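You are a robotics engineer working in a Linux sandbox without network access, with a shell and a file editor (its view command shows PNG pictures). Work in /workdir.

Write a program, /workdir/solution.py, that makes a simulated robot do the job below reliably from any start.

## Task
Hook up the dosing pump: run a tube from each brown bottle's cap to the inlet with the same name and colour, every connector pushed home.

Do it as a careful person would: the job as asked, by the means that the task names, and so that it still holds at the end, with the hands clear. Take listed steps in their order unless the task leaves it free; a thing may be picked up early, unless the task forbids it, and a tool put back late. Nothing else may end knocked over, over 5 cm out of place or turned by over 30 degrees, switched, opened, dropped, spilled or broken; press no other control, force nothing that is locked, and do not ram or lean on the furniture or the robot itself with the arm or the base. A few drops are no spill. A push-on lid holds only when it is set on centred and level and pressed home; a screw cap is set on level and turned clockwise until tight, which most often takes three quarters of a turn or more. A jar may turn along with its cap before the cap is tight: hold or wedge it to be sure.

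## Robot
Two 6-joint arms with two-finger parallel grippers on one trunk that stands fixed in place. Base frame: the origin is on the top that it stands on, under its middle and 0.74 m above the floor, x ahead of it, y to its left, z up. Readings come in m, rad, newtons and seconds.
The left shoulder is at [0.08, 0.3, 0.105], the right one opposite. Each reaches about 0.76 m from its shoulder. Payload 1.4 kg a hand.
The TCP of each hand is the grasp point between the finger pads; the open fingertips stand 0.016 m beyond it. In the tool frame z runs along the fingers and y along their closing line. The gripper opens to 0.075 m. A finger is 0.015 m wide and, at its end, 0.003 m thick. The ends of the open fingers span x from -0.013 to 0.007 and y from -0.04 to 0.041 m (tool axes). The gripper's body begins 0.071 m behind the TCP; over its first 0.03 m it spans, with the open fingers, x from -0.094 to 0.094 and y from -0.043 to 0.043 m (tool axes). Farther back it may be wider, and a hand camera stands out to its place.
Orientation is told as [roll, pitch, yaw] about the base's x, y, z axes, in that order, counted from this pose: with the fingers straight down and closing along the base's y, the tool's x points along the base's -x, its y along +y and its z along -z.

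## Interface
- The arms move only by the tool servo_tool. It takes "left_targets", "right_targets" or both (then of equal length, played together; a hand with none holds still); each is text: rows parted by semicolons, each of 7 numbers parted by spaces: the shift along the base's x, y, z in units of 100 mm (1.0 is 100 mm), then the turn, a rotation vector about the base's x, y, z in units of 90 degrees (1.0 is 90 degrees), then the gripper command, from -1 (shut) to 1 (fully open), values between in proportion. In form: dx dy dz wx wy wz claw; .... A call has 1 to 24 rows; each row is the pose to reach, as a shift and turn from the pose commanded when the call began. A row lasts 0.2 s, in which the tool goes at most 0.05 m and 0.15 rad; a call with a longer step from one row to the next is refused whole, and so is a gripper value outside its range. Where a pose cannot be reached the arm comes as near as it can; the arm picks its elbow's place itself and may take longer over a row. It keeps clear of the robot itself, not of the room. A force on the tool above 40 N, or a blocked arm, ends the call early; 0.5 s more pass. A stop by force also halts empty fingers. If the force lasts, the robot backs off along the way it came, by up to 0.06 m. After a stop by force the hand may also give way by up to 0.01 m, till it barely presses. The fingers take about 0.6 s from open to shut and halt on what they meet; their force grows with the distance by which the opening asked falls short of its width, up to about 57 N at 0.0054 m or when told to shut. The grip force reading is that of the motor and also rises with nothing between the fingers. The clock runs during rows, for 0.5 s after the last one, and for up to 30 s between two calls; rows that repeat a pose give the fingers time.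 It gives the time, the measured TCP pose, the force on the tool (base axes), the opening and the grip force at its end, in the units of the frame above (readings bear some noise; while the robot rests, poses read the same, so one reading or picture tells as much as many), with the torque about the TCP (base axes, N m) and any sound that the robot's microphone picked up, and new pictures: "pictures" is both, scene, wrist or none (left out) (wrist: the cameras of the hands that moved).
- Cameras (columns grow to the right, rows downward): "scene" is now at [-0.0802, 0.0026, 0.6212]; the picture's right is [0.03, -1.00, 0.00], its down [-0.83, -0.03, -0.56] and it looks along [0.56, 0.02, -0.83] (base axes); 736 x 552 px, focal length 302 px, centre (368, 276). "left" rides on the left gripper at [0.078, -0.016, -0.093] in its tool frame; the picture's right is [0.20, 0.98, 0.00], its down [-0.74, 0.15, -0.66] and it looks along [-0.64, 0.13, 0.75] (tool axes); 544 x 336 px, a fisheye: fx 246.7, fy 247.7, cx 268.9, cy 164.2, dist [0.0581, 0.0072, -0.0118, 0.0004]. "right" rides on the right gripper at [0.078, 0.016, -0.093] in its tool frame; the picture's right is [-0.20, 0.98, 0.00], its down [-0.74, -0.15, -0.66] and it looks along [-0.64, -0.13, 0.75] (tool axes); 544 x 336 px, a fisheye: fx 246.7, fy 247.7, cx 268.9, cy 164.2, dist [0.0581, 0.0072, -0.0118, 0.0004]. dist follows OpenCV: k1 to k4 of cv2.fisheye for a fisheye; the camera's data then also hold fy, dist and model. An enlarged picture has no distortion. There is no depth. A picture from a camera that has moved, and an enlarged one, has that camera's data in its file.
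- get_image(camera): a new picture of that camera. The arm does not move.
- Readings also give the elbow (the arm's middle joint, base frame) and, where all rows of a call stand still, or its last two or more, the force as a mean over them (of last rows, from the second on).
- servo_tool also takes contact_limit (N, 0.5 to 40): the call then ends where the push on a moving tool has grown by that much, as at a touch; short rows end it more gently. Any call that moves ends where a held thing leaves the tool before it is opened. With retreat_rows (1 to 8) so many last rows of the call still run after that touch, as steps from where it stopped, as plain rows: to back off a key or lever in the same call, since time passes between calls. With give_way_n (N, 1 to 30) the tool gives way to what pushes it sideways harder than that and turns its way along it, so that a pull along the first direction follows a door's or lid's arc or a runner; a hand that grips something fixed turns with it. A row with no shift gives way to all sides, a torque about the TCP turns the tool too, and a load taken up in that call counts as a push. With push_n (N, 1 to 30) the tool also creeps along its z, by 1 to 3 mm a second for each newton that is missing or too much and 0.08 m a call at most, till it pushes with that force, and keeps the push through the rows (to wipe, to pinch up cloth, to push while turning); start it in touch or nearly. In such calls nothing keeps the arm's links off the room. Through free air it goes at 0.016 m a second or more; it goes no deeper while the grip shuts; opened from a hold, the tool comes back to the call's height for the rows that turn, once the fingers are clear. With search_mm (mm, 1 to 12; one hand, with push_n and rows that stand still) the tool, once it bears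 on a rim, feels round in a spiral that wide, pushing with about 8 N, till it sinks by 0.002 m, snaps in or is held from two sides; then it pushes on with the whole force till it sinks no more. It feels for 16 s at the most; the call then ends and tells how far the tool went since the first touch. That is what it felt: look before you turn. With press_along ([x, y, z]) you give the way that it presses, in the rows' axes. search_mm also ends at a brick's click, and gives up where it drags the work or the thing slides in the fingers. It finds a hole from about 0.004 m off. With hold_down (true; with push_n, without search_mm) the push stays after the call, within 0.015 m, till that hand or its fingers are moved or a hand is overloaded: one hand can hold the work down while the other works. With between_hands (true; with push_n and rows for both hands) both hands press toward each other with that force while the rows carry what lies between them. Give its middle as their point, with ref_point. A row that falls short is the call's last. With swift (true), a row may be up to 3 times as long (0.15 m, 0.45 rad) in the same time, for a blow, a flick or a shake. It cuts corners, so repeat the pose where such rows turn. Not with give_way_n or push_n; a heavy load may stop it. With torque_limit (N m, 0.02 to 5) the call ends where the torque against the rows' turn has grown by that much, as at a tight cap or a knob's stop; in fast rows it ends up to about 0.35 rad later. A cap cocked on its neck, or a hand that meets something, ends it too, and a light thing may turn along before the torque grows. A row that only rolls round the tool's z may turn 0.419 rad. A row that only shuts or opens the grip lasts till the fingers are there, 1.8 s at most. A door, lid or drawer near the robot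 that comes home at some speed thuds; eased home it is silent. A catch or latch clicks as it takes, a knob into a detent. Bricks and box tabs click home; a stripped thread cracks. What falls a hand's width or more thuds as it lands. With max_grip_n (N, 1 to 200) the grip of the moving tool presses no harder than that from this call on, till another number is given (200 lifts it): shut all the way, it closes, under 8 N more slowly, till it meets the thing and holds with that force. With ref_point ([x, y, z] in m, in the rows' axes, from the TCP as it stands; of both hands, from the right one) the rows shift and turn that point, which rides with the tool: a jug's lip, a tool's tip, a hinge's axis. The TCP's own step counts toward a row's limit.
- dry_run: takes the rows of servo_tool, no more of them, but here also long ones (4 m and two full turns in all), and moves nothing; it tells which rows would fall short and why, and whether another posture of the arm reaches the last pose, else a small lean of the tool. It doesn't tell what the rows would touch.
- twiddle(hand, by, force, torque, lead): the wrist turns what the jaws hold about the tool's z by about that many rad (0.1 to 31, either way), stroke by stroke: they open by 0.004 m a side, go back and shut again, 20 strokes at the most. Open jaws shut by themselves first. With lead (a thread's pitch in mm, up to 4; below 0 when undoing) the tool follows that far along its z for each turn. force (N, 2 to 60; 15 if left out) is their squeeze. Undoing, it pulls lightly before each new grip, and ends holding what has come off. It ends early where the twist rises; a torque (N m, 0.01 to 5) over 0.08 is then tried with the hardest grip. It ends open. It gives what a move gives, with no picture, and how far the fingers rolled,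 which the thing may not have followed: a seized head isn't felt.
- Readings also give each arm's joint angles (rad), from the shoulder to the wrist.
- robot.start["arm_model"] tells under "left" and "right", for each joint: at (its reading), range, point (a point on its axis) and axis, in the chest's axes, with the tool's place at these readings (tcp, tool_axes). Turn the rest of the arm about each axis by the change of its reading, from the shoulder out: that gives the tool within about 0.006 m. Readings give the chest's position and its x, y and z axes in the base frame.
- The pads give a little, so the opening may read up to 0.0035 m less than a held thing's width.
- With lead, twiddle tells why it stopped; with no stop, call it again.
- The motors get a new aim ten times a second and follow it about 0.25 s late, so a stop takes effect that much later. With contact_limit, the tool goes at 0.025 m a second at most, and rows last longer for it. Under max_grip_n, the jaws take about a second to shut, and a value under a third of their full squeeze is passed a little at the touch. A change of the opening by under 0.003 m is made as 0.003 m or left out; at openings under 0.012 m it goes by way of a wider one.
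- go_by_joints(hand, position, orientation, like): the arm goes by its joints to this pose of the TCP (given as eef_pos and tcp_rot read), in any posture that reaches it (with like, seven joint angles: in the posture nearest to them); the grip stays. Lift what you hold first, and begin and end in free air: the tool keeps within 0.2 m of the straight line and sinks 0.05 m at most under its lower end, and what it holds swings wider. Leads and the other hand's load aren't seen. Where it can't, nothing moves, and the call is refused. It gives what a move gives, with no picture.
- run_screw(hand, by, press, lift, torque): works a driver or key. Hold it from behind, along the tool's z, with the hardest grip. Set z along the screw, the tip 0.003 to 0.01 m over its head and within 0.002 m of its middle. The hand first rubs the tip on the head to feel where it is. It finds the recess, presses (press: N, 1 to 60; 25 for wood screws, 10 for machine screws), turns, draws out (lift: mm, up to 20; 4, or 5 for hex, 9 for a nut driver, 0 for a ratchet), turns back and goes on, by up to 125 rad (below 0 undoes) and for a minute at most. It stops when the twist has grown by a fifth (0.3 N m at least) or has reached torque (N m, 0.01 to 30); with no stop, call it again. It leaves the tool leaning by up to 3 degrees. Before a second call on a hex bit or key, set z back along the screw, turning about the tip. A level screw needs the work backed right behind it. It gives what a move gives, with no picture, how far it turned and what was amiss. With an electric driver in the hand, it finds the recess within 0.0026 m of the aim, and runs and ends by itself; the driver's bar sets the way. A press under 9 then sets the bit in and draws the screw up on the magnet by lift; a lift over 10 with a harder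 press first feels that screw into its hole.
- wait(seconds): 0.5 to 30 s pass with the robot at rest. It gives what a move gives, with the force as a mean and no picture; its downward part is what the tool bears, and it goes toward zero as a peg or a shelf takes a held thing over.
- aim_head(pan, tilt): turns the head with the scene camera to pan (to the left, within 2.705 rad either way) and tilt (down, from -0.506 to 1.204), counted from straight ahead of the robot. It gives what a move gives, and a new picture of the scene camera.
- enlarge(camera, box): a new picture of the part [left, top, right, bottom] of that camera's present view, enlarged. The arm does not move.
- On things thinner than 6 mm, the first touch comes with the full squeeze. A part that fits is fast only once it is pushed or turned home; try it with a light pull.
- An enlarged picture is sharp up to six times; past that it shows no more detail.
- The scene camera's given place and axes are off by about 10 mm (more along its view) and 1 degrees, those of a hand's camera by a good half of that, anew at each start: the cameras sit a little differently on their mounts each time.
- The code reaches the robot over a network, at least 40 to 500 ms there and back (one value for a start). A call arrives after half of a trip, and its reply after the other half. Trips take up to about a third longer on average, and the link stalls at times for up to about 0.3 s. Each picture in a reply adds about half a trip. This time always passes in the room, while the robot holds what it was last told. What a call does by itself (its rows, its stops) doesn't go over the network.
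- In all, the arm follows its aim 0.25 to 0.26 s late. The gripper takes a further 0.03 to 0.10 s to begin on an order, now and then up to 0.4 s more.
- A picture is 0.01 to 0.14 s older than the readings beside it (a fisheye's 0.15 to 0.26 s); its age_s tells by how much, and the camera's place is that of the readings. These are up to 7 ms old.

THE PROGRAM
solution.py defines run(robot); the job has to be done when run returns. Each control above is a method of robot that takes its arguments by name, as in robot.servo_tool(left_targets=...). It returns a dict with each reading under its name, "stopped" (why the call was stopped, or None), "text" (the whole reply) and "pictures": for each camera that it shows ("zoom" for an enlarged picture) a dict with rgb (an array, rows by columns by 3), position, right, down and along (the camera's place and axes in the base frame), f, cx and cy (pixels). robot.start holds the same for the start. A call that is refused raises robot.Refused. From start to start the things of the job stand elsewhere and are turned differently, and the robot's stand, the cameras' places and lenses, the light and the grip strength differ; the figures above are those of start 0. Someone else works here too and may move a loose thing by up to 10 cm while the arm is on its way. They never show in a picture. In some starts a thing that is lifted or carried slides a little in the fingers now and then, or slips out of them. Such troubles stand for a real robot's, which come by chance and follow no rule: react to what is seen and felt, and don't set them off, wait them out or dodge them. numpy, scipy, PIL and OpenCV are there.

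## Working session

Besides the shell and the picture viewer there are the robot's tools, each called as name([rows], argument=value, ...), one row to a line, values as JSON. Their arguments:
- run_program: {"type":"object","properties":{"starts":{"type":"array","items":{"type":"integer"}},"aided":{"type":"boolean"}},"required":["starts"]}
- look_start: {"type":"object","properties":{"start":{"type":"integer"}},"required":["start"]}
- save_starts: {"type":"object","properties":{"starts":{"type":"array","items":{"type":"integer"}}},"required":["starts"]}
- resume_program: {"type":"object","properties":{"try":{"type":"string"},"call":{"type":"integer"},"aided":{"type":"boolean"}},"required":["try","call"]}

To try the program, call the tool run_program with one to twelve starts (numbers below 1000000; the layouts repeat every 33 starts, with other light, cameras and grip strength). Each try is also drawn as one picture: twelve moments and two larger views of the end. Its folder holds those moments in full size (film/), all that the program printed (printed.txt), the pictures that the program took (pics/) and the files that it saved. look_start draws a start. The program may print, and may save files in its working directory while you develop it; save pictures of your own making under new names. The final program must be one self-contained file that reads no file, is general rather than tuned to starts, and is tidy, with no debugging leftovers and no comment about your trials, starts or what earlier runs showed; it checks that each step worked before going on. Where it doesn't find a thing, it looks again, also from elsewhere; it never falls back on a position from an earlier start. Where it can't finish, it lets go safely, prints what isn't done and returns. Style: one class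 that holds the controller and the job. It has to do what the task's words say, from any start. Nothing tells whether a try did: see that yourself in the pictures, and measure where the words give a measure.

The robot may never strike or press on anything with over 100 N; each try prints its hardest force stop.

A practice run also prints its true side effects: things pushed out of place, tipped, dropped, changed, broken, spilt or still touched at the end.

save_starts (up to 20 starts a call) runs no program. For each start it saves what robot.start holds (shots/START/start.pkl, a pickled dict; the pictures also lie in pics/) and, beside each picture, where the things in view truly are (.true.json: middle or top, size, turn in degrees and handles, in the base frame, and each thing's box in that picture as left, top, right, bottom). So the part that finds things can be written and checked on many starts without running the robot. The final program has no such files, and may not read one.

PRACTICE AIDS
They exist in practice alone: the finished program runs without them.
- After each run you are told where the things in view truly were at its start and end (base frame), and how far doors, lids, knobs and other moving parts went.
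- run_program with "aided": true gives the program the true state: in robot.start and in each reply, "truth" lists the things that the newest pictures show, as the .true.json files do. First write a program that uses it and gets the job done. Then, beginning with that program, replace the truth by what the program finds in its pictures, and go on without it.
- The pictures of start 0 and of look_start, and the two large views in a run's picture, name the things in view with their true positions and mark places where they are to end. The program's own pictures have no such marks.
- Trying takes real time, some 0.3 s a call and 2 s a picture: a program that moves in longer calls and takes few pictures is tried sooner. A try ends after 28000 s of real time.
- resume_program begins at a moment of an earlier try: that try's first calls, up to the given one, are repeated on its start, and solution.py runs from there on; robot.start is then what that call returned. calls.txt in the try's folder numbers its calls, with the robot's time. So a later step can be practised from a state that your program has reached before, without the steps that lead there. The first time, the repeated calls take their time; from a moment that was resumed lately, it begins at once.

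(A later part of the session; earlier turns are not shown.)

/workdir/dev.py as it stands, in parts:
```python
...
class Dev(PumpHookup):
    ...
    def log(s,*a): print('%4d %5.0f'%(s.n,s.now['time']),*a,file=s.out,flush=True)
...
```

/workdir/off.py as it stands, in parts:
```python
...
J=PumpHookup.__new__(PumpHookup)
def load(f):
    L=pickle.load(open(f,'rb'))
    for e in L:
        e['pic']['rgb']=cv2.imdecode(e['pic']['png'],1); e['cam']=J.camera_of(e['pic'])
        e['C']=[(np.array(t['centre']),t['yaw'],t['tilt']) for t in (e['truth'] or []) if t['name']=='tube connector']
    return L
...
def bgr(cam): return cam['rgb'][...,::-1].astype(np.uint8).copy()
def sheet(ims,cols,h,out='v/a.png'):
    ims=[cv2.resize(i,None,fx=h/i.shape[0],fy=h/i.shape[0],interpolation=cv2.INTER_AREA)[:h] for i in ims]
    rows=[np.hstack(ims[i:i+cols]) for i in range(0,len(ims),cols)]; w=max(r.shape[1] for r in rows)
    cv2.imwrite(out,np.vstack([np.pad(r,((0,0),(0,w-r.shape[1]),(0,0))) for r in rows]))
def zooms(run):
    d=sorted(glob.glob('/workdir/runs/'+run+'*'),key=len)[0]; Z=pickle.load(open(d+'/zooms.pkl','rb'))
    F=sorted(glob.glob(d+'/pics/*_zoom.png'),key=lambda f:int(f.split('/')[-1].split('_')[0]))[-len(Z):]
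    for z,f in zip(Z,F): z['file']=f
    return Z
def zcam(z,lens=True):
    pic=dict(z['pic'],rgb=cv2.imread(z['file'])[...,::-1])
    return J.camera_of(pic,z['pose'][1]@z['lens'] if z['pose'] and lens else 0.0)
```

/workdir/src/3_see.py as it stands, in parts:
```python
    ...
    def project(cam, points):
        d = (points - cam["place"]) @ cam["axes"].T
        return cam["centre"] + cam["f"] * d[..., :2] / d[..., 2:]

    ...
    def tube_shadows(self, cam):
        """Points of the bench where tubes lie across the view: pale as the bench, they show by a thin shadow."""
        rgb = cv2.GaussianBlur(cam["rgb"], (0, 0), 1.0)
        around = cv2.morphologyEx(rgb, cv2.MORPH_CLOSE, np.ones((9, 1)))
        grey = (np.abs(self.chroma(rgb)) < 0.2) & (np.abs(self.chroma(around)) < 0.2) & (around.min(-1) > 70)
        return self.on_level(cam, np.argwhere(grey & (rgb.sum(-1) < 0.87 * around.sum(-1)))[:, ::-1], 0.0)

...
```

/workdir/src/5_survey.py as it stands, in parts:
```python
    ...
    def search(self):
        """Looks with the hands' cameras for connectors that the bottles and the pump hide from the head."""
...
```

View /workdir/v/a.png

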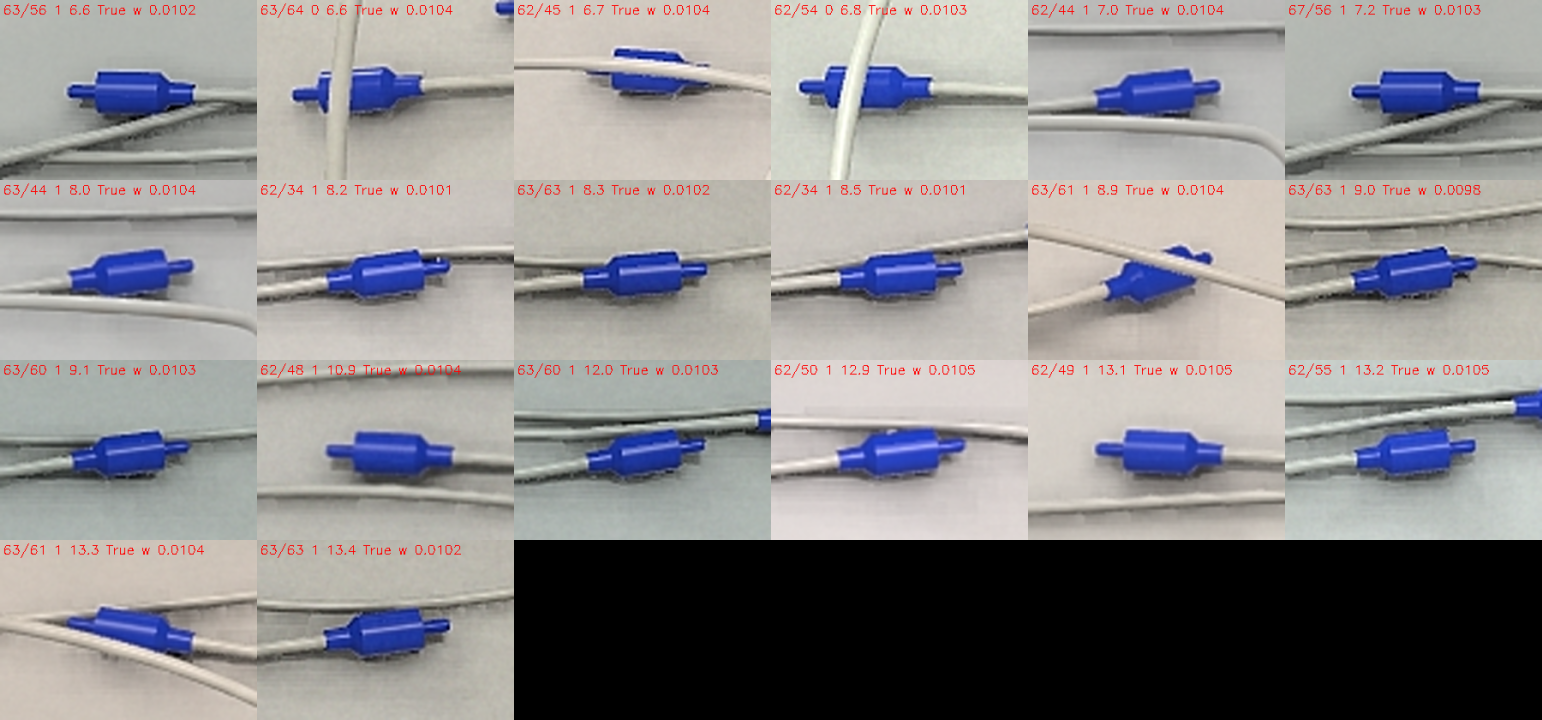

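run_program(starts=[66,67,68,69,70,71,72,73,74,76,78,79], aided=true)

```text
start 66: the program ran to its end; ended at 1285 s after 823 calls; force stops 0; side effects: none; picture: runs/069_start66/film.png
truly, at the start (base frame, m): feed tube middle [0.398, 0.099, 0.003]; tube connector middle [0.41, -0.148, 0.006], turned 3.0 degrees; tube connector middle [0.387, 0.345, 0.006], turned -177.0 degrees; feed tube middle [0.255, -0.028, 0.004]; tube connector middle [0.269, -0.275, 0.006], turned 2.0 degrees; tube connector middle [0.227, 0.217, 0.006], turned -170.0 degrees; feed tube middle [0.317, 0.08, 0.003]; tube connector middle [0.321, -0.167, 0.006], turned 1.0 degrees; tube connector middle [0.312, 0.327, 0.006], turned -179.0 degrees; feed tube middle [0.251, 0.049, 0.003]; tube connector middle [0.232, -0.197, 0.006], turned -5.0 degrees; tube connector middle [0.271, 0.295, 0.006], turned 176.0 degrees; catch bottle middle [0.3, -0.383, 0.046], turned 90.0 degrees; catch bottle middle [0.3, -0.467, 0.046], turned 90.0 degrees; marine feed bottle middle [0.175, 0.295, 0.055], turned 90.0 degrees; black divider middle [0.395, 0.525, 0.03], turned 90.0 degrees
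truly, at the end (base frame, m): feed tube middle [0.255, 0.215, 0.175]; tube connector middle [0.178, 0.124, 0.086], turned -59.0 degrees; tube connector middle [0.176, 0.295, 0.113], turned -68.0 degrees; feed tube middle [0.258, -0.047, 0.159]; tube connector middle [0.175, -0.115, 0.113], turned -69.0 degrees; tube connector middle [0.177, -0.026, 0.086], turned -57.0 degrees; feed tube middle [0.246, -0.057, 0.169]; tube connector middle [0.175, -0.195, 0.113], turned -39.0 degrees; tube connector middle [0.177, 0.074, 0.086], turned -39.0 degrees; feed tube middle [0.252, 0.097, 0.167]; tube connector middle [0.178, 0.024, 0.086], turned -80.0 degrees; tube connector middle [0.176, 0.215, 0.113], turned -97.0 degrees; scent card middle [0.275, 0.525, 0.033], turned 90.0 degrees; yellow divider middle [0.305, 0.525, 0.03], turned 90.0 degrees; yellow divider middle [0.335, 0.525, 0.03], turned 90.0 degrees; black divider middle [0.365, 0.525, 0.03], turned 90.0 degrees
all tubes are hooked up

start 67: the program ran to its end; ended at 1213 s after 851 calls; force stops 0; side effects: none; picture: runs/069_start67/film.png
truly, at the start (base frame, m): feed tube middle [0.395, 0.08, 0.003]; tube connector middle [0.391, -0.167, 0.006], turned -1.0 degrees; tube connector middle [0.401, 0.327, 0.006], turned 179.0 degrees; feed tube middle [0.34, 0.017, 0.004]; tube connector middle [0.344, -0.229, 0.006], turned -1.0 degrees; tube connector middle [0.305, 0.26, 0.006], turned -165.0 degrees; feed tube middle [0.337, 0.082, 0.003]; tube connector middle [0.305, -0.163, 0.006], turned -7.0 degrees; tube connector middle [0.373, 0.325, 0.006], turned 169.0 degrees; feed tube middle [0.272, -0.016, 0.003]; tube connector middle [0.293, -0.262, 0.006],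 turned 5.0 degrees; tube connector middle [0.25, 0.23, 0.006], turned -175.0 degrees; catch bottle middle [0.3, -0.383, 0.046], turned 90.0 degrees; catch bottle middle [0.3, -0.467, 0.046], turned 90.0 degrees; marine feed bottle middle [0.175, 0.295, 0.055], turned 90.0 degrees; violet feed bottle middle [0.175, 0.215, 0.055], turned 90.0 degrees
truly, at the end (base frame, m): feed tube middle [0.248, 0.221, 0.158]; tube connector middle [0.153, 0.124, 0.086], turned -60.0 degrees; tube connector middle [0.176, 0.295, 0.113], turned -66.0 degrees; feed tube middle [0.256, 0.111, 0.137]; tube connector middle [0.168, 0.025, 0.086], turned -79.0 degrees; tube connector middle [0.175, 0.215, 0.113], turned -96.0 degrees; feed tube middle [0.238, -0.049, 0.162]; tube connector middle [0.175, -0.195, 0.113], turned -40.0 degrees; tube connector middle [0.16, 0.074, 0.086], turned -36.0 degrees; feed tube middle [0.254, -0.086, 0.106]; tube connector middle [0.176, -0.115, 0.113], turned -79.0 degrees; tube connector middle [0.175, -0.024, 0.086], turned -55.0 degrees; scent card middle [0.275, 0.525, 0.033], turned 90.0 degrees; yellow divider middle [0.305, 0.525, 0.03], turned 90.0 degrees; yellow divider middle [0.335, 0.525, 0.03], turned 90.0 degrees; black divider middle [0.365, 0.525, 0.03], turned 90.0 degrees
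all tubes are hooked up

start 68: the program ran to its end; ended at 1128 s after 806 calls; force stops 0; side effects: none; picture: runs/069_start68/film.png
truly, at the start (base frame, m): feed tube middle [0.362, -0.036, 0.003]; tube connector middle [0.355, -0.283, 0.006], turned -2.0 degrees; tube connector middle [0.37, 0.211, 0.006], turned 178.0 degrees; feed tube middle [0.339, 0.018, 0.003]; tube connector middle [0.339, -0.229, 0.006], turned 0.0 degrees; tube connector middle [0.34, 0.266, 0.006], turned 179.0 degrees; feed tube middle [0.278, -0.022, 0.004]; tube connector middle [0.26, -0.268, 0.006], turned -7.0 degrees; tube connector middle [0.306, 0.223, 0.006], turned 169.0 degrees; feed tube middle [0.299, 0.087, 0.003]; tube connector middle [0.338, 0.33, 0.006], turned 175.0 degrees; catch bottle middle [0.3, -0.383, 0.046], turned 90.0 degrees; catch bottle middle [0.3, -0.467, 0.046], turned 90.0 degrees; marine feed bottle middle [0.175, 0.295, 0.055], turned 90.0 degrees; black divider middle [0.395, 0.525, 0.03], turned 90.0 degrees; violet feed bottle middle [0.175, 0.215, 0.055], turned 90.0 degrees
truly, at the end (base frame, m): feed tube middle [0.265, 0.228, 0.16]; tube connector middle [0.187, 0.128, 0.087], turned -63.0 degrees; tube connector middle [0.176, 0.295, 0.113], turned -71.0 degrees; feed tube middle [0.26, 0.128, 0.15]; tube connector middle [0.177, 0.028, 0.086], turned -126.0 degrees; tube connector middle [0.176, 0.215, 0.113], turned -36.0 degrees; feed tube middle [0.263, -0.078, 0.138]; tube connector middle [0.176, -0.115, 0.113], turned -82.0 degrees; tube connector middle [0.172, -0.021, 0.086], turned -69.0 degrees; feed tube middle [0.251, -0.061, 0.16]; tube connector middle [0.176, -0.195, 0.113],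 turned -42.0 degrees; tube connector middle [0.182, 0.078, 0.086], turned -51.0 degrees; scent card middle [0.275, 0.525, 0.033], turned 90.0 degrees; yellow divider middle [0.305, 0.525, 0.03], turned 90.0 degrees; yellow divider middle [0.335, 0.525, 0.03], turned 90.0 degrees; black divider middle [0.365, 0.525, 0.03], turned 90.0 degrees
all tubes are hooked up

start 69: the program ran to its end; ended at 1230 s after 818 calls; force stops 1, the hardest at 40 N; side effects: none; picture: runs/069_start69/film.png
truly, at the start (base frame, m): feed tube middle [0.397, -0.013, 0.003]; tube connector middle [0.377, -0.26, 0.006], turned -5.0 degrees; tube connector middle [0.418, 0.233, 0.006], turned 175.0 degrees; feed tube middle [0.311, -0.062, 0.003]; tube connector middle [0.286, -0.306, 0.006], turned -3.0 degrees; tube connector middle [0.346, 0.181, 0.006], turned 178.0 degrees; feed tube middle [0.329, 0.083, 0.004]; tube connector middle [0.326, -0.164, 0.006], turned -3.0 degrees; tube connector middle [0.33, 0.329, 0.006], turned 177.0 degrees; feed tube middle [0.256, 0.092, 0.003]; tube connector middle [0.26, -0.155, 0.006], turned 1.0 degrees; tube connector middle [0.25, 0.339, 0.006], turned -179.0 degrees; catch bottle middle [0.3, -0.383, 0.046], turned 90.0 degrees; catch bottle middle [0.3, -0.467, 0.046], turned 90.0 degrees; marine feed bottle middle [0.175, 0.295, 0.055], turned 90.0 degrees; violet feed bottle middle [0.175, 0.215, 0.055], turned 90.0 degrees
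truly, at the end (base frame, m): feed tube middle [0.238, -0.041, 0.172]; tube connector middle [0.176, -0.195, 0.113], turned -40.0 degrees; tube connector middle [0.175, 0.076, 0.086], turned -41.0 degrees; feed tube middle [0.264, -0.058, 0.132]; tube connector middle [0.175, -0.115, 0.113], turned -81.0 degrees; tube connector middle [0.183, -0.023, 0.086], turned -60.0 degrees; feed tube middle [0.255, 0.102, 0.165]; tube connector middle [0.179, 0.026, 0.086], turned -80.0 degrees; tube connector middle [0.175, 0.215, 0.113], turned -90.0 degrees; feed tube middle [0.243, 0.199, 0.188]; tube connector middle [0.171, 0.126, 0.086], turned -50.0 degrees; tube connector middle [0.176, 0.295, 0.113], turned -70.0 degrees; scent card middle [0.275, 0.525, 0.033], turned 90.0 degrees; catch bottle middle [0.3, -0.467, 0.046], turned 90.0 degrees; yellow divider middle [0.305, 0.525, 0.03], turned 90.0 degrees; yellow divider middle [0.335, 0.525, 0.03], turned 90.0 degrees
all tubes are hooked up

start 70: the program ran to its end; ended at 1504 s after 840 calls; force stops 0; side effects: none; picture: runs/069_start70/film.png
truly, at the start (base frame, m): feed tube middle [0.398, 0.08, 0.003]; tube connector middle [0.378, -0.166, 0.006], turned -5.0 degrees; tube connector middle [0.417, 0.326, 0.006], turned 176.0 degrees; feed tube middle [0.293, -0.065, 0.005]; tube connector middle [0.223, -0.297, 0.006], turned -11.0 degrees; tube connector middle [0.436, 0.126, 0.006], turned 123.0 degrees; feed tube middle [0.325, 0.087, 0.003]; tube connector middle [0.313, -0.16, 0.006], turned -3.0 degrees; tube connector middle [0.336, 0.334, 0.006], turned 177.0 degrees; feed tube middle [0.265, -0.014, 0.003]; tube connector middle [0.291, -0.256, 0.006],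 turned -4.0 degrees; tube connector middle [0.243, 0.229, 0.006], turned 177.0 degrees; catch bottle middle [0.3, -0.383, 0.046], turned 90.0 degrees; catch bottle middle [0.3, -0.467, 0.046], turned 90.0 degrees; marine feed bottle middle [0.175, 0.295, 0.055], turned 90.0 degrees; black divider middle [0.395, 0.525, 0.03], turned 90.0 degrees
truly, at the end (base frame, m): feed tube middle [0.239, 0.215, 0.171]; tube connector middle [0.141, 0.121, 0.086], turned -48.0 degrees; tube connector middle [0.176, 0.295, 0.113], turned -69.0 degrees; feed tube middle [0.235, -0.042, 0.155]; tube connector middle [0.176, -0.115, 0.113], turned -78.0 degrees; tube connector middle [0.132, -0.028, 0.086], turned -68.0 degrees; feed tube middle [0.227, -0.055, 0.169]; tube connector middle [0.176, -0.195, 0.113], turned -28.0 degrees; tube connector middle [0.138, 0.071, 0.086], turned -59.0 degrees; feed tube middle [0.233, 0.098, 0.162]; tube connector middle [0.135, 0.021, 0.086], turned -78.0 degrees; tube connector middle [0.176, 0.214, 0.113], turned -89.0 degrees; scent card middle [0.275, 0.525, 0.033], turned 90.0 degrees; yellow divider middle [0.305, 0.525, 0.03], turned 90.0 degrees; yellow divider middle [0.335, 0.525, 0.03], turned 90.0 degrees; black divider middle [0.365, 0.525, 0.03], turned 90.0 degrees
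all tubes are hooked up

start 71: the program ran to its end; ended at 1328 s after 902 calls; force stops 0; side effects: none; picture: runs/069_start71/film.png
truly, at the start (base frame, m): feed tube middle [0.448, 0.019, 0.003]; tube connector middle [0.436, -0.228, 0.006], turned -3.0 degrees; tube connector middle [0.46, 0.266, 0.006], turned 177.0 degrees; feed tube middle [0.392, 0.038, 0.003]; tube connector middle [0.393, -0.209, 0.006], turned 0.0 degrees; tube connector middle [0.393, 0.285, 0.006], turned -180.0 degrees; feed tube middle [0.372, 0.09, 0.003]; tube connector middle [0.353, -0.156, 0.006], turned -4.0 degrees; tube connector middle [0.389, 0.337, 0.006], turned 174.0 degrees; feed tube middle [0.317, 0.097, 0.003]; tube connector middle [0.31, -0.15, 0.006], turned -2.0 degrees; tube connector middle [0.324, 0.344, 0.006], turned 178.0 degrees; catch bottle middle [0.35, -0.383, 0.046], turned 90.0 degrees; marine feed bottle middle [0.225, 0.295, 0.055], turned 90.0 degrees; catch bottle middle [0.35, -0.467, 0.046], turned 90.0 degrees; violet feed bottle middle [0.225, 0.215, 0.055], turned 90.0 degrees
truly, at the end (base frame, m): feed tube middle [0.314, 0.227, 0.146]; tube connector middle [0.231, 0.123, 0.086], turned -58.0 degrees; tube connector middle [0.226, 0.295, 0.113], turned -71.0 degrees; feed tube middle [0.29, -0.048, 0.174]; tube connector middle [0.225, -0.195, 0.113], turned -38.0 degrees; tube connector middle [0.229, 0.073, 0.086], turned -32.0 degrees; feed tube middle [0.309, 0.125, 0.117]; tube connector middle [0.227, 0.023, 0.086], turned -78.0 degrees; tube connector middle [0.226, 0.215, 0.113], turned -26.0 degrees; feed tube middle [0.302, -0.074, 0.097]; tube connector middle [0.225, -0.115, 0.113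], turned -69.0 degrees; tube connector middle [0.226, -0.027, 0.086], turned -50.0 degrees; square post middle [0.188, -0.445, 0.091], turned 90.0 degrees; scent card middle [0.325, 0.525, 0.033], turned 90.0 degrees; yellow divider middle [0.355, 0.525, 0.03], turned 90.0 degrees; filter stand base middle [0.25, -0.65, 0.012], turned 90.0 degrees
the left hand has lost its connector
the connector is not where it was seen
all tubes are hooked up

start 72: the program ran to its end; ended at 1221 s after 861 calls; force stops 0; side effects: none; picture: runs/069_start72/film.png
truly, at the start (base frame, m): feed tube middle [0.402, 0.052, 0.003]; tube connector middle [0.4, -0.195, 0.006], turned -1.0 degrees; tube connector middle [0.405, 0.299, 0.006], turned 179.0 degrees; feed tube middle [0.267, -0.023, 0.003]; tube connector middle [0.289, -0.269, 0.006], turned 5.0 degrees; tube connector middle [0.245, 0.223, 0.006], turned -175.0 degrees; feed tube middle [0.333, -0.026, 0.004]; tube connector middle [0.365, -0.271, 0.006], turned 7.0 degrees; tube connector middle [0.293, 0.218, 0.007], turned -169.0 degrees; feed tube middle [0.311, 0.04, 0.003]; tube connector middle [0.3, -0.206, 0.006], turned -3.0 degrees; tube connector middle [0.326, 0.287, 0.006], turned 178.0 degrees; catch bottle middle [0.3, -0.383, 0.046], turned 90.0 degrees; catch bottle middle [0.3, -0.467, 0.046], turned 90.0 degrees; marine feed bottle middle [0.175, 0.295, 0.055], turned 90.0 degrees; thumb nut middle [0.185, -0.385, 0.033], turned 90.0 degrees
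truly, at the end (base frame, m): feed tube middle [0.252, 0.215, 0.145]; tube connector middle [0.152, 0.128, 0.086], turned -53.0 degrees; tube connector middle [0.176, 0.295, 0.113], turned -71.0 degrees; feed tube middle [0.249, 0.133, 0.128]; tube connector middle [0.156, 0.028, 0.086], turned -73.0 degrees; tube connector middle [0.175, 0.215, 0.113], turned -46.0 degrees; feed tube middle [0.248, -0.078, 0.107]; tube connector middle [0.176, -0.115, 0.113], turned -73.0 degrees; tube connector middle [0.158, -0.022, 0.086], turned -60.0 degrees; feed tube middle [0.239, -0.049, 0.153]; tube connector middle [0.176, -0.195, 0.113], turned -43.0 degrees; tube connector middle [0.154, 0.078, 0.086], turned -51.0 degrees; scent card middle [0.275, 0.525, 0.033], turned 90.0 degrees; yellow divider middle [0.305, 0.525, 0.03], turned 90.0 degrees; yellow divider middle [0.335, 0.525, 0.03], turned 90.0 degrees; catch bottle middle [0.3, -0.467, 0.046], turned 90.0 degrees
the left hand has lost its connector
all tubes are hooked up

start 73: the program ran to its end; ended at 1163 s after 819 calls; force stops 0; side effects: none; picture: runs/069_start73/film.png
truly, at the start (base frame, m): feed tube middle [0.396, 0.099, 0.003]; tube connector middle [0.376, -0.147, 0.006], turned -5.0 degrees; tube connector middle [0.417, 0.345, 0.006], turned 175.0 degrees; feed tube middle [0.278, -0.046, 0.004]; tube connector middle [0.234, -0.287, 0.006], turned -2.0 degrees; tube connector middle [0.334, 0.193, 0.006], turned 168.0 degrees; feed tube middle [0.348, -0.001, 0.003]; tube connector middle [0.33, -0.248, 0.006], turned -4.0 degrees; tube connector middle [0.365, 0.245, 0.006], turned 176.0 degrees; feed tube middle [0.299, 0.078, 0.003]; tube connector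 middle [0.286, -0.168, 0.006], turned -4.0 degrees; tube connector middle [0.322, 0.322, 0.006], turned 169.0 degrees; catch bottle middle [0.3, -0.383, 0.046], turned 90.0 degrees; catch bottle middle [0.3, -0.467, 0.046], turned 90.0 degrees; marine feed bottle middle [0.175, 0.295, 0.055], turned 90.0 degrees; black divider middle [0.395, 0.525, 0.03], turned 90.0 degrees
truly, at the end (base frame, m): feed tube middle [0.266, 0.237, 0.155]; tube connector middle [0.195, 0.124, 0.086], turned -50.0 degrees; tube connector middle [0.176, 0.295, 0.113], turned -67.0 degrees; feed tube middle [0.27, 0.125, 0.142]; tube connector middle [0.194, 0.024, 0.087], turned -88.0 degrees; tube connector middle [0.175, 0.215, 0.113], turned -87.0 degrees; feed tube middle [0.256, -0.056, 0.164]; tube connector middle [0.176, -0.195, 0.113], turned -40.0 degrees; tube connector middle [0.194, 0.074, 0.086], turned -34.0 degrees; feed tube middle [0.267, -0.091, 0.118]; tube connector middle [0.175, -0.115, 0.113], turned -70.0 degrees; tube connector middle [0.194, -0.026, 0.086], turned -46.0 degrees; scent card middle [0.275, 0.525, 0.033], turned 90.0 degrees; yellow divider middle [0.305, 0.525, 0.03], turned 90.0 degrees; yellow divider middle [0.335, 0.525, 0.03], turned 90.0 degrees; black divider middle [0.365, 0.525, 0.03], turned 90.0 degrees
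all tubes are hooked up

start 74: the program ran to its end; ended at 1153 s after 809 calls; force stops 0; side effects: none; picture: runs/069_start74/film.png
truly, at the start (base frame, m): feed tube middle [0.394, 0.094, 0.003]; tube connector middle [0.422, -0.151, 0.006], turned 6.0 degrees; tube connector middle [0.367, 0.34, 0.006], turned -174.0 degrees; feed tube middle [0.34, -0.07, 0.003]; tube connector middle [0.326, -0.316, 0.006], turned -4.0 degrees; tube connector middle [0.356, 0.177, 0.006], turned 177.0 degrees; feed tube middle [0.296, -0.018, 0.003]; tube connector middle [0.282, -0.265, 0.006], turned -1.0 degrees; tube connector middle [0.312, 0.229, 0.006], turned 178.0 degrees; feed tube middle [0.292, -0.029, 0.004]; tube connector middle [0.316, -0.271, 0.006], turned -3.0 degrees; tube connector middle [0.264, 0.214, 0.006], turned 178.0 degrees; catch bottle middle [0.3, -0.383, 0.046], turned 90.0 degrees; catch bottle middle [0.3, -0.467, 0.046], turned 90.0 degrees; marine feed bottle middle [0.175, 0.295, 0.055], turned 90.0 degrees; violet feed bottle middle [0.175, 0.215, 0.055], turned 90.0 degrees
truly, at the end (base frame, m): feed tube middle [0.258, 0.217, 0.154]; tube connector middle [0.168, 0.126, 0.086], turned -56.0 degrees; tube connector middle [0.176, 0.295, 0.113], turned -65.0 degrees; feed tube middle [0.231, -0.043, 0.183]; tube connector middle [0.176, -0.195, 0.113], turned -46.0 degrees; tube connector middle [0.172, 0.076, 0.086], turned -45.0 degrees; feed tube middle [0.265, -0.071, 0.128]; tube connector middle [0.176, -0.115, 0.113], turned -66.0 degrees; tube connector middle [0.18, -0.024, 0.086], turned -54.0 degrees; feed tube middle [0.254, 0.095, 0.143]; tube connector middle [0.176, 0.026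, 0.086], turned -76.0 degrees; tube connector middle [0.175, 0.215, 0.113], turned -94.0 degrees; catch bottle middle [0.3, -0.467, 0.046], turned 90.0 degrees; scent card middle [0.275, 0.525, 0.033], turned 90.0 degrees; yellow divider middle [0.305, 0.525, 0.03], turned 90.0 degrees; yellow divider middle [0.335, 0.525, 0.03], turned 90.0 degrees
all tubes are hooked up

start 76: the program ran to its end; ended at 1601 s after 1002 calls; force stops 0; side effects: none; picture: runs/069_start76/film.png
truly, at the start (base frame, m): feed tube middle [0.411, -0.065, 0.003]; tube connector middle [0.409, -0.312, 0.006], turned -1.0 degrees; tube connector middle [0.415, 0.182, 0.006], turned 179.0 degrees; feed tube middle [0.367, 0.001, 0.003]; tube connector middle [0.359, -0.246, 0.006], turned -2.0 degrees; tube connector middle [0.376, 0.248, 0.006], turned 178.0 degrees; feed tube middle [0.384, 0.086, 0.003]; tube connector middle [0.379, -0.161, 0.006], turned -1.0 degrees; tube connector middle [0.387, 0.333, 0.006], turned 179.0 degrees; feed tube middle [0.314, -0.027, 0.003]; tube connector middle [0.29, -0.273, 0.006], turned -5.0 degrees; tube connector middle [0.337, 0.219, 0.006], turned 175.0 degrees; catch bottle middle [0.35, -0.383, 0.046], turned 90.0 degrees; marine feed bottle middle [0.225, 0.295, 0.055], turned 90.0 degrees; catch bottle middle [0.35, -0.467, 0.046], turned 90.0 degrees; violet feed bottle middle [0.225, 0.215, 0.055], turned 90.0 degrees
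truly, at the end (base frame, m): feed tube middle [0.304, 0.233, 0.146]; tube connector middle [0.215, 0.124, 0.086], turned -58.0 degrees; tube connector middle [0.226, 0.295, 0.113], turned -23.0 degrees; feed tube middle [0.3, 0.115, 0.13]; tube connector middle [0.204, 0.024, 0.086], turned -87.0 degrees; tube connector middle [0.226, 0.215, 0.113], turned -88.0 degrees; feed tube middle [0.288, -0.055, 0.164]; tube connector middle [0.225, -0.195, 0.113], turned -37.0 degrees; tube connector middle [0.209, 0.074, 0.086], turned -39.0 degrees; feed tube middle [0.298, -0.058, 0.146]; tube connector middle [0.226, -0.115, 0.113], turned -67.0 degrees; tube connector middle [0.198, -0.025, 0.086], turned -46.0 degrees; square post middle [0.188, -0.445, 0.091], turned 90.0 degrees; scent card middle [0.325, 0.525, 0.033], turned 90.0 degrees; filter stand base middle [0.25, -0.65, 0.012], turned 90.0 degrees; catch bottle middle [0.35, -0.467, 0.046], turned 90.0 degrees
the left hand did not get hold of one barrel
all tubes are hooked up

start 78: the program ran to its end; ended at 1359 s after 802 calls; force stops 0; side effects: none; picture: runs/069_start78/film.png
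truly, at the start (base frame, m): feed tube middle [0.393, -0.063, 0.003]; tube connector middle [0.414, -0.309, 0.006], turned 5.0 degrees; tube connector middle [0.373, 0.183, 0.006], turned -175.0 degrees; feed tube middle [0.337, -0.008, 0.004]; tube connector middle [0.345, -0.255, 0.006], turned 0.0 degrees; tube connector middle [0.333, 0.238, 0.006], turned -177.0 degrees; feed tube middle [0.342, 0.087, 0.003]; tube connector middle [0.313, -0.158, 0.006], turned -5.0 degrees; tube connector middle [0.378, 0.331, 0.006], turned 174.0 degrees; feed tube middle [0.285, -0.024, 0.003]; tube connector middle [0.31, -0.27, 0.006], turned 6.0 degrees; tube connector middle [0.258, 0.222, 0.006], turned -174.0 degrees; catch bottle middle [0.3, -0.383, 0.046], turned 90.0 degrees; catch bottle middle [0.3, -0.467, 0.046], turned 90.0 degrees; marine feed bottle middle [0.175, 0.295, 0.055], turned 90.0 degrees; violet feed bottle middle [0.175, 0.215, 0.055], turned 90.0 degrees
truly, at the end (base frame, m): feed tube middle [0.249, -0.052, 0.167]; tube connector middle [0.176, -0.195, 0.113], turned -39.0 degrees; tube connector middle [0.186, 0.069, 0.086], turned -36.0 degrees; feed tube middle [0.265, 0.111, 0.146]; tube connector middle [0.186, 0.019, 0.086], turned -88.0 degrees; tube connector middle [0.175, 0.215, 0.113], turned -86.0 degrees; feed tube middle [0.25, 0.2, 0.184]; tube connector middle [0.186, 0.119, 0.086], turned -104.0 degrees; tube connector middle [0.176, 0.295, 0.113], turned -11.0 degrees; feed tube middle [0.267, -0.075, 0.125]; tube connector middle [0.175, -0.115, 0.113], turned -70.0 degrees; tube connector middle [0.186, -0.031, 0.086], turned -56.0 degrees; scent card middle [0.275, 0.525, 0.033], turned 90.0 degrees; yellow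 divider middle [0.305, 0.525, 0.03], turned 90.0 degrees; yellow divider middle [0.335, 0.525, 0.03], turned 90.0 degrees; catch bottle middle [0.3, -0.467, 0.046], turned 90.0 degrees
all tubes are hooked up

start 79: the program ran to its end; ended at 1453 s after 810 calls; force stops 0; side effects: none; picture: runs/069_start79/film.png
truly, at the start (base frame, m): feed tube middle [0.358, -0.039, 0.003]; tube connector middle [0.317, -0.281, 0.006], turned -8.0 degrees; tube connector middle [0.41, 0.202, 0.006], turned 170.0 degrees; feed tube middle [0.377, -0.049, 0.003]; tube connector middle [0.386, -0.293, 0.006], turned -15.0 degrees; tube connector middle [0.347, 0.195, 0.006], turned 177.0 degrees; feed tube middle [0.321, 0.039, 0.004]; tube connector middle [0.374, -0.2, 0.006], turned 12.0 degrees; tube connector middle [0.309, 0.281, 0.006], turned 175.0 degrees; feed tube middle [0.247, 0.013, 0.003]; tube connector middle [0.245, -0.234, 0.006], turned 0.0 degrees; tube connector middle [0.248, 0.26, 0.006], turned 180.0 degrees; catch bottle middle [0.3, -0.383, 0.046], turned 90.0 degrees; catch bottle middle [0.3, -0.467, 0.046], turned 90.0 degrees; marine feed bottle middle [0.175, 0.295, 0.055], turned 90.0 degrees; violet feed bottle middle [0.175, 0.215, 0.055], turned 90.0 degrees
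truly, at the end (base frame, m): feed tube middle [0.261, 0.122, 0.124]; tube connector middle [0.177, 0.023, 0.086], turned -77.0 degrees; tube connector middle [0.175, 0.215, 0.113], turned -97.0 degrees; feed tube middle [0.245, -0.049, 0.117]; tube connector middle [0.175, -0.195, 0.113], turned -37.0 degrees; tube connector middle [0.174, 0.073, 0.086], turned -48.0 degrees; feed tube middle [0.251, -0.088, 0.096]; tube connector middle [0.175, -0.115, 0.113], turned -67.0 degrees; tube connector middle [0.179, -0.027, 0.087], turned -54.0 degrees; feed tube middle [0.256, 0.209, 0.165]; tube connector middle [0.171, 0.123, 0.086], turned -57.0 degrees; tube connector middle [0.176, 0.295, 0.113], turned -67.0 degrees; scent card middle [0.275, 0.525, 0.033], turned 90.0 degrees; catch bottle middle [0.3, -0.467, 0.046], turned 90.0 degrees; yellow divider middle [0.305, 0.525, 0.03], turned 90.0 degrees; yellow divider middle [0.335, 0.525, 0.03], turned 90.0 degrees
all tubes are hooked up
```

```bash
cd /workdir && cp -r src src_069 && cat hz.py && python3 hz.py 069 | cut -c1-260 | head -40; python3 sm.py 069 1300 | sed -e 's/ inlet/ i/g; s/ cap/ c/g; s/left/L/g; s/right/R/g; s/ push OK//g' | cut -c1-700
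```

```text
# hz.py run : history of heights of plugged connectors
import sys,glob,pickle,numpy as np
for d in sorted(glob.glob('runs/%s*'%sys.argv[1])):
    Z=pickle.load(open(d+'/zooms.pkl','rb')); H={}
    for z in Z:
        for t in z['truth'] or []:
            c=t['centre']
            if t['name']=='tube connector' and c[0]<0.27 and (0.084<c[2]<0.091 and -0.06<c[1]<0.16 or 0.111<c[2]<0.118 and not -0.06<c[1]<0.16) and t['tilt']<12:
                k=round((c[1]+0.025)/0.05) if c[2]<0.1 else ('c',round(c[1],1)); h=H.setdefault(k,[]); v=(round(c[2]*1e3),t['tilt'])
                if not h or h[-1][1]!=v: h.append((z['n'],v))
    print(d[5:],' | '.join(' '.join('%d:%d/%d'%(n,*v) for n,v in h) for k,h in H.items() if any(v[0] not in(86,113) for n,v in h)))
069_start66 
069_start67 
069_start68 773:87/2 804:87/1
069_start69 
069_start70 
069_start71 
069_start72 
069_start73 431:86/4 433:86/3 436:87/3 475:87/2 601:87/1
069_start74 
069_start76 
069_start78 
069_start79 211:87/2 226:87/1
069_start66 t=1284 Pr lay lay Pl 56° Sl 22° 63° Sr 12° [l i az190 22° push]231 [r c az180 12°]262 Pl lay Pr 64° Sr 22° 68° Sl 9° [r i az170 23°]403 [l c az150 9°]440 Pl lay Pr 57° Sl 17° 63° Sr 13° [l i az210 17°]576 [r c az210 13° F@593]613 Pl lay Pr 64° Sr 22° 57° Sl 6° [r i az190 23°]783 [l c az180 6°]815 "all tubes are hooked up"@823

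069_start67 t=1212 Pl lay Pr 63° Sl 19° 57° Sr 21° [l i az190 20° push]210 [r c az170 23°]259 Pl lay Pr 57° Sr 27° 64° Sl 8° [r i az170 27°]401 [l c az150 8° F@418]432 Pr lay Pl 66° Sl 16° 57° Sr 13° [l i az210 17°]582 [r c az210 13° F@600 push]658 Pr lay Pl 56° Sr 26° 65° Sl 4° [r i az190 26°]802 [l c az180 INSPECT?@811 4°]843 "all tubes are hooked up"@851

069_start68 t=1127 Pr lay lay lay Pl 57° Sl 18° 62° Sr 15° [l i az180 18°]216 [r c az170 16° F@235]255 Pr lay Pl 61° Sr 22° 64° Sl 6° [r i az170 23° push]416 [l c az170 7°]449 Pl lay lay Pr 65° Sl 18° 61° Sr 13° [l i az200 19°]589 [r c az210 13° F@607]623 Pr lay Pl 62° Sr 26° 57° Sl 5° [r i az190 26°]763 [l c az180 5° F@784]798 "all tubes are hooked up"@806

069_start69 t=1228 Pr lay lay Pl 59° Sl 25° 65° Sr 17° [l i az190 25°]201 [r c az170 18° F@220x2]259 Pl lay Pr 64° Sr 21° 60° Sl 12° [r i az170 21°]401 [l c az160 12°]442 Pr lay Pl 64° Sl 15° 65° Sr 8° [l i az210 15°]581 [r c az210 9° F@599]614 "search ['(243.5 314.2)', '(256.3 -180.5)']"@640 Pl lay Pr 66° Sr 18° 59° Sl 5° [r i az200 18° push STOP(the force on the t)@772 OK]772 [l c az180 5° F@797]810 "all tubes are hooked up"@818

069_start70 t=1501 Pr lay Pl 58° Sl 19° 65° Sr 16° [l i az180 19° push]235 [r c az170 INSPECT?@244 17°]273 Pr lay Pl 62° Sr 17° 58° Sl 6° [r i az170 17°]431 [l c az160 7° F@448]470 Pl lay Pr 58° Sl 19° 63° Sr 13° [l i az190 19° F@592]608 [r c az220 13°]641 Pr lay Pl 63° Sr 18° 57° Sl 2° [r i az200 18°]795 [l c az180 2° F@814]832 "all tubes are hooked up"@840

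069_start71 t=1327 Pl lay lay Pr 60° Sl 20° 57° Sr 22° [l i az200 20°]209 [r c az160 28° 22° [r c az180 22°]256 Pr lay lay Pl 57° Sr 22° 62° Sl STOP(the held thing lef)@376 "the L hand has lost its connector"@377 lay lay Pl "the connector is not where it was seen"@397 MISS@397 lay Pl 54° Sl 14° [r i az170 22°]490 [l c az180 14°]527 Pl lay Pr 59° Sl 18° 57° Sr 15° [l i az220 18°]667 [r c az210 15° F@686]707 Pr lay Pl 57° Sr 26° 60° Sl INSPECT?@812 9° [r i az190 26°]857 [l c az180 9°]894 "all tubes are hooked up"@902

069_start72 t=1220 Pl lay lay Pr 56° Sl 24° 55° Sr 20° [l i az190 24°]206 [r c az180 20°]244 Pr lay Pl 61° Sr 18° 63° Sl STOP(the held thing lef)@361 "the L hand has lost its connector"@362 lay Pl 61° Sl 3° [r i az180 19° F@430]462 [l c az160 3° F@479]495 Pr lay Pl 63° Sl 18° 55° Sr 15° [l i az200 18°]638 [r c az210 15°]671 Pl lay lay Pr 61° Sr 22° 61° Sl 3° [r i az200 23°]819 [l c az180 3° F@839]853 "all tubes are hooked up"@861

069_start73 t=1162 Pl lay lay lay Pr 66° Sl 20° 67° Sr 12° [l i az200 21°]220 [r c az180 12°]253 Pr lay lay lay lay Pl 66° Sr 22° 59° Sl 9° [r i az160 22°]422 [l c az160 9°]459 Pr lay Pl 58° Sl 23° 65° Sr 4° [l i az210 23° F@578]592 [r c az210 4°]626 Pr lay Pl 71° Sr 12° 59° Sl 6° [r i az200 13°]779 [l c az180 6° F@796]811 "all tubes are hooked up"@819

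069_start74 t=1152 Pr lay lay Pl 66° Sl 22° 60° Sr 13° [l i az190 22°]202 [r c az180 13° F@219]236 Pl lay Pr 60° Sr 21° 66° Sl 12° [r i az170 22° F@351]373 [l c az150 12°]442 Pr lay Pl 66° Sl 18° 60° Sr 14° [l i az200 18° F@563]592 [r c az200 14° F@609]626 Pl lay Pr 61° Sr 22° 62° Sl 9° [r i az190 22°]767 [l c az180 9° F@788]801 "all tubes are hooked up"@809

069_start76 t=1599 Pr lay lay lay Pl "the L hand did not get hold of one barrel"@121 MISS@123 lay lay lay lay Pl 69° Sl 16° 69° Sr 10° [l i az200 17°]269 [r c az180 10°]303 Pr lay Pl 65° Sr 18° 64° Sl 9° [r i az160 19°]438 [l c az180 9° F@471 push push FAIL]@521 [l c az160 9°]556 Pl lay Pr INSPECT?@613 65° Sl 18° 64° Sr 6° [l i az210 18°]698 [r c az210 6°]735 Pr lay Pl 66° Sr 20° INSPECT?@819 INSPECT?@821 PUTl@821 lay Pl INSPECT?@861 66° Sl 8° [r i az190 21° push STOP(the arm was blocke)@938]959 [l c az180 8°]994 "all tubes are hooked up"@1002

069_start78 t=1357 Pr lay lay lay lay Pl 63° Sl 19° 64° Sr 12° [l i az190 19°]231 [r c az180 INSPECT?@240 INSPECT?@242]273 Pl lay Pr 64° Sr 20° 63° Sl 6° [r i az160 20°]408 [l c az160 6° F@426]446 Pl lay Pr 63° Sl 20° 67° Sr 2° [l i az210 21°]587 [r c az210 2° F@605]623 Pl lay Pr 65° Sr 23° 62° Sl 6° [r i az190 23°]760 [l c az190 7°]794 "all tubes are hooked up"@802

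069_start79 t=1451 Pl lay lay Pr 59° Sl 21° 55° Sr 16° [l i az190 22°]202 [r c az180 17°]237 Pr lay lay Pl 61° Sr 20° 57° Sl 11° [r i az170 21° F@362]384 [l c az150 11° F@402]420 Pl lay Pr 58° Sl 24° 62° Sr 7° [l i az200 24° push]577 [r c az210 8°]609 "search ['(231.8 237.9)', '(249.0 -243.5)']"@635 Pr lay Pl 60° Sr 28° 58° Sl 8° [r i az190 27°]769 [l c az180 8°]802 "all tubes are hooked up"@810
```

```bash
cd /workdir && awk '$1>=750 && $1<=764' runs/069_start68/log.txt | cut -c1-170; echo; awk '$1>=410 && $1<=424' runs/069_start73/log.txt | cut -c1-170; echo;  awk '$1>=190 && $1<=203' runs/069_start79/log.txt | cut -c1-170; python3 - <<'E'
import pickle,glob
import numpy as np
for r in ('068','069_start68','069_start66'):
    Z=pickle.load(open(glob.glob('runs/%s*'%r)[0]+'/zooms.pkl','rb'))
    z=[z for z in Z if z['truth']][-1]
    print([t for t in z['truth'] if t['name']=='tube connector' and t['centre'][2]<0.1 and t['centre'][2]>0.08][:4])
E
```

```text
 758  1069     set_on True 9 1.2,0.5,2 1.1,0.5,2 -0.5,0.4,2 -0.3,0.5,1 -0.0,0.2,1 -0.5,-0.3,1 -0.5,-1.3,3 -0.3,-1.3,3 0.3,0.7,2
 758  1069     on hole (0.3 0.7 1.7) F [-0.5  0.3  0.1]
 759  1071     press 6 tip (-2.3 -0.4 -3.6) F [1.9 1.  2.9] rot [0.  0.4 0. ]
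 760  1072     press 11 tip (-0.4 -1.1 -8.2) F [ 0.6 -0.3 12.1] rot [-0.4  0.4 -0.3]
 761  1073    TXT heard: snap
 761  1073     press 15 tip (-0.3 -1.1 -12.4) F [-1.3 -0.5 15.3] rot [-0.6  0.4 -0.2]
 762  1075     press 7 tip (-1.4 -0.7 -10.9) F [0.6 2.  5.3] rot [ 0.1 -0.2  0.2]
 763  1076     press 1 tip (-0.6 0.3 -10.4) F [-0.5 -2.1  1. ] rot [ 0.4 -0.3 -0.1]
 763  1076   insert True

 417   629     set_on True 20 0.4,0.1,5 0.5,0.4,4 0.2,-0.8,2 0.0,-0.6,1 0.0,-0.5,1 -0.1,-0.8,1 0.4,1.4,3 -0.1,0.6,3 0.0,0.9,3 0.6,1.0,-1 0.6,0.8,-1 0.4,0.3,-1 -0.3,-2.8,1
 417   629     on hole (0.3 0.8 -1.5) F [1.1 0.6 2.2]
 418   630     press 6 tip (1.1 0.4 -1.4) F [-0.8 -1.2  4.7] rot [ 0.1 -0.1 -0.3]
 419   632     press 11 tip (-0.2 -1.2 -3.9) F [0.8 0.9 9.9] rot [-0.5  0.3  0.1]
 420   633    TXT heard: snap
 420   633     press 15 tip (-0.5 0.5 -9.2) F [-0.5  1.7 16.4] rot [-0.3  0.3 -0.1]
 421   635     press 8 tip (-1.3 1.7 -8.4) F [-1.  -2.9  6.5] rot [ 0.2 -0.1  0.1]
 422   636     press 1 tip (-0.5 -1.7 -7.9) F [0.9 0.3 0. ] rot [-0.3 -0.1  0.4]
 422   636   insert True

 191   359   sight left inlet guess (181.9 -15.4 80.3) ('(-1.8 0.1 0.1)', [3.7, -1.3])
 191   359     tip-hole (2.0 0.0 6.4) true (182.0 -26.0 102.0) yaw -57.0 tilt 2
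 196   366     set_on True 5 -0.1,-2.4,6 -0.5,-0.4,2 -0.6,-0.4,2 -0.4,0.1,2 -0.1,-0.4,0
 196   366     on hole (-0.1 -0.4 -0.6) F [0.6 0.3 0.9]
 197   368     press 6 tip (1.0 0.8 -2.6) F [-0.7 -0.8  7.3] rot [ 0.1 -0.   0.2]
 198   370     press 11 tip (-1.1 -0.1 -3.7) F [-0.8  0.3  8.9] rot [0.1 0.1 0.1]
 199   371     press 15 tip (-2.2 0.2 -5.7) F [ 0.6  0.7 14.2] rot [ 0.3  0.3 -0. ]
 200   373    TXT heard: snap
 200   373     press 18 tip (-0.9 1.2 -9.8) F [-0.7 -1.4 18.6] rot [ 0.7  0.1 -0. ]
 201   375     press 11 tip (-2.4 -0.2 -9.1) F [ 1.5 -1.5 10.7] rot [-0.4  0.1 -0.1]
 202   377     press 3 tip (-1.5 -1.3 -8.4) F [-1.1  4.5  0.1] rot [-0.8 -0.3  0.6]
 202   377   insert True
[{'name': 'tube connector', 'centre': [0.144, -0.029, 0.086], 'size': [0.012, 0.012, 0.036], 'yaw': -61.0, 'tilt': 2, 'foot_top_z': [0.068, 0.105]}]
[{'name': 'tube connector', 'centre': [0.187, 0.128, 0.087], 'size': [0.012, 0.012, 0.036], 'yaw': -63.0, 'tilt': 1, 'foot_top_z': [0.068, 0.105]}, {'name': 'tube connector', 'centre': [0.177, 0.028, 0.086], 'size': [0.012, 0.012, 0.036], 'yaw': -126.0, 'tilt': 1, 'foot_top_z': [0.068, 0.104]}, {'name': 'tube connector', 'centre': [0.172, -0.021, 0.086], 'size': [0.012, 0.012, 0.036], 'yaw': -69.0, 'tilt': 2, 'foot_top_z': [0.068, 0.104]}, {'name': 'tube connector', 'centre': [0.182, 0.078, 0.086], 'size': [0.012, 0.012, 0.036], 'yaw': -51.0, 'tilt': 1, 'foot_top_z': [0.068, 0.104]}]
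[{'name': 'tube connector', 'centre': [0.178, 0.124, 0.086], 'size': [0.012, 0.012, 0.036], 'yaw': -59.0, 'tilt': 2, 'foot_top_z': [0.068, 0.105]}, {'name': 'tube connector', 'centre': [0.177, -0.026, 0.086], 'size': [0.012, 0.012, 0.036], 'yaw': -57.0, 'tilt': 2, 'foot_top_z': [0.068, 0.104]}, {'name': 'tube connector', 'centre': [0.177, 0.074, 0.086], 'size': [0.012, 0.012, 0.036], 'yaw': -39.0, 'tilt': 1, 'foot_top_z': [0.068, 0.104]}, {'name': 'tube connector', 'centre': [0.178, 0.024, 0.086], 'size': [0.012, 0.012, 0.036], 'yaw': -80.0, 'tilt': 1, 'foot_top_z': [0.068, 0.105]}]
```

```bash
cd /workdir && cat > lo.py <<'E'
import re,glob,sys
for f in sorted(glob.glob('runs/%s*/log.txt'%sys.argv[1])):
    L=open(f).read().splitlines(); out=[]
    for i,l in enumerate(L):
        m=re.search(r'lay_out (\w)\w+ \((\S+) (\S+)\)',l)
        if m:
            e=re.findall(r'\*\((\S+) (\S+)\)\S+/r(\d+)',L[i+1]+L[min(i+2,len(L)-1)])
            out.append('%s%d>%s'%(m[1],float(m[2]),','.join('%d/r%s'%(float(a),c) for a,b,c in e) or '-'))
        if ' share ' in l: out.append('|')
    print(f[5:-8],' '.join(out))
E
python3 lo.py 069; python3 - <<'E'
from off import *
ims=[]
for r,ks in (('069_start73',(4,5,6,9,10,11)),('069_start78',(2,3,4)),('069_start76',(2,3,4))):
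    Z=[z for z in zooms(r) if z['caller']==['survey']]
    for k in ks:
        z=Z[k]; cam=zcam(z); im=bgr(cam); P=J.project(cam,J.tube_shadows(cam)).round().astype(int); im[P[:,1],P[:,0]]=(0,0,255)
        im=im[60:400]; cv2.putText(im,'%s %d'%(r[4:],z['n']),(5,30),0,1,(0,255,255),2); ims.append(im)
sheet(ims,3,260)
E
```

```text
069_start66 r358>321/r7 r383>370/r27 | l368>388/r24 | l368>387/r26 | l358>375/r99 |
069_start67 l382>388/r15 | l382>390/r14 | r382>335/r74 | r362>363/r73 |
069_start68 r315>314/r13 r316>291/r8 r333>327/r13 | r335>339/r22,365/r51 | l315>341/r8 l357>393/r43 | r325>342/r71 |
069_start69 r374>350/r7 r391>369/r25 | l354>344/r39 | r354>356/r91 | l354>365/r65 |
069_start70 r374>385/r34 | r374>379/r39 | l364>380/r15 | r364>373/r97 |
069_start71 l407>422/r12 l397>413/r17 | r417>368/r67,394/r10 r383>364/r33 | r377>416/r10 r342>356/r32 r377>378/r22 | l367>396/r33 | r397>425/r99 |
069_start72 l305>300/r9 l339>346/r25 | r335>323/r41 | r345>344/r28 | r305>326/r50 | l305>329/r11 l288>308/r26 |
069_start73 l346>344/r7 l348>342/r7 l321>311/r19 | r356>329/r8 r335>330/r7 r326>330/r7 r317>329/r8 | r316>346/r30 | r346>341/r63 |
069_start74 r333>313/r7 r347>345/r15 | l383>375/r29 | r333>339/r61 | l363>360/r72 |
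069_start76 r426>417/r8 r392>381/r10 r436>435/r26 r386>381/r10 r389>381/r10 r393>381/r10 r396>393/r15 | r386>390/r15 | l426>437/r37 | r366>372/r66 | r406>422/r30 |
069_start78 r364>356/r9 r370>357/r9 r335>329/r10 r332>315/r24 | l364>325/r38,368/r25 | l354>362/r47 | l354>357/r69 |
069_start79 l366>342/r13 l373>350/r20 | r356>343/r7 r386>372/r34 | l336>364/r50 | r346>354/r33 |
```

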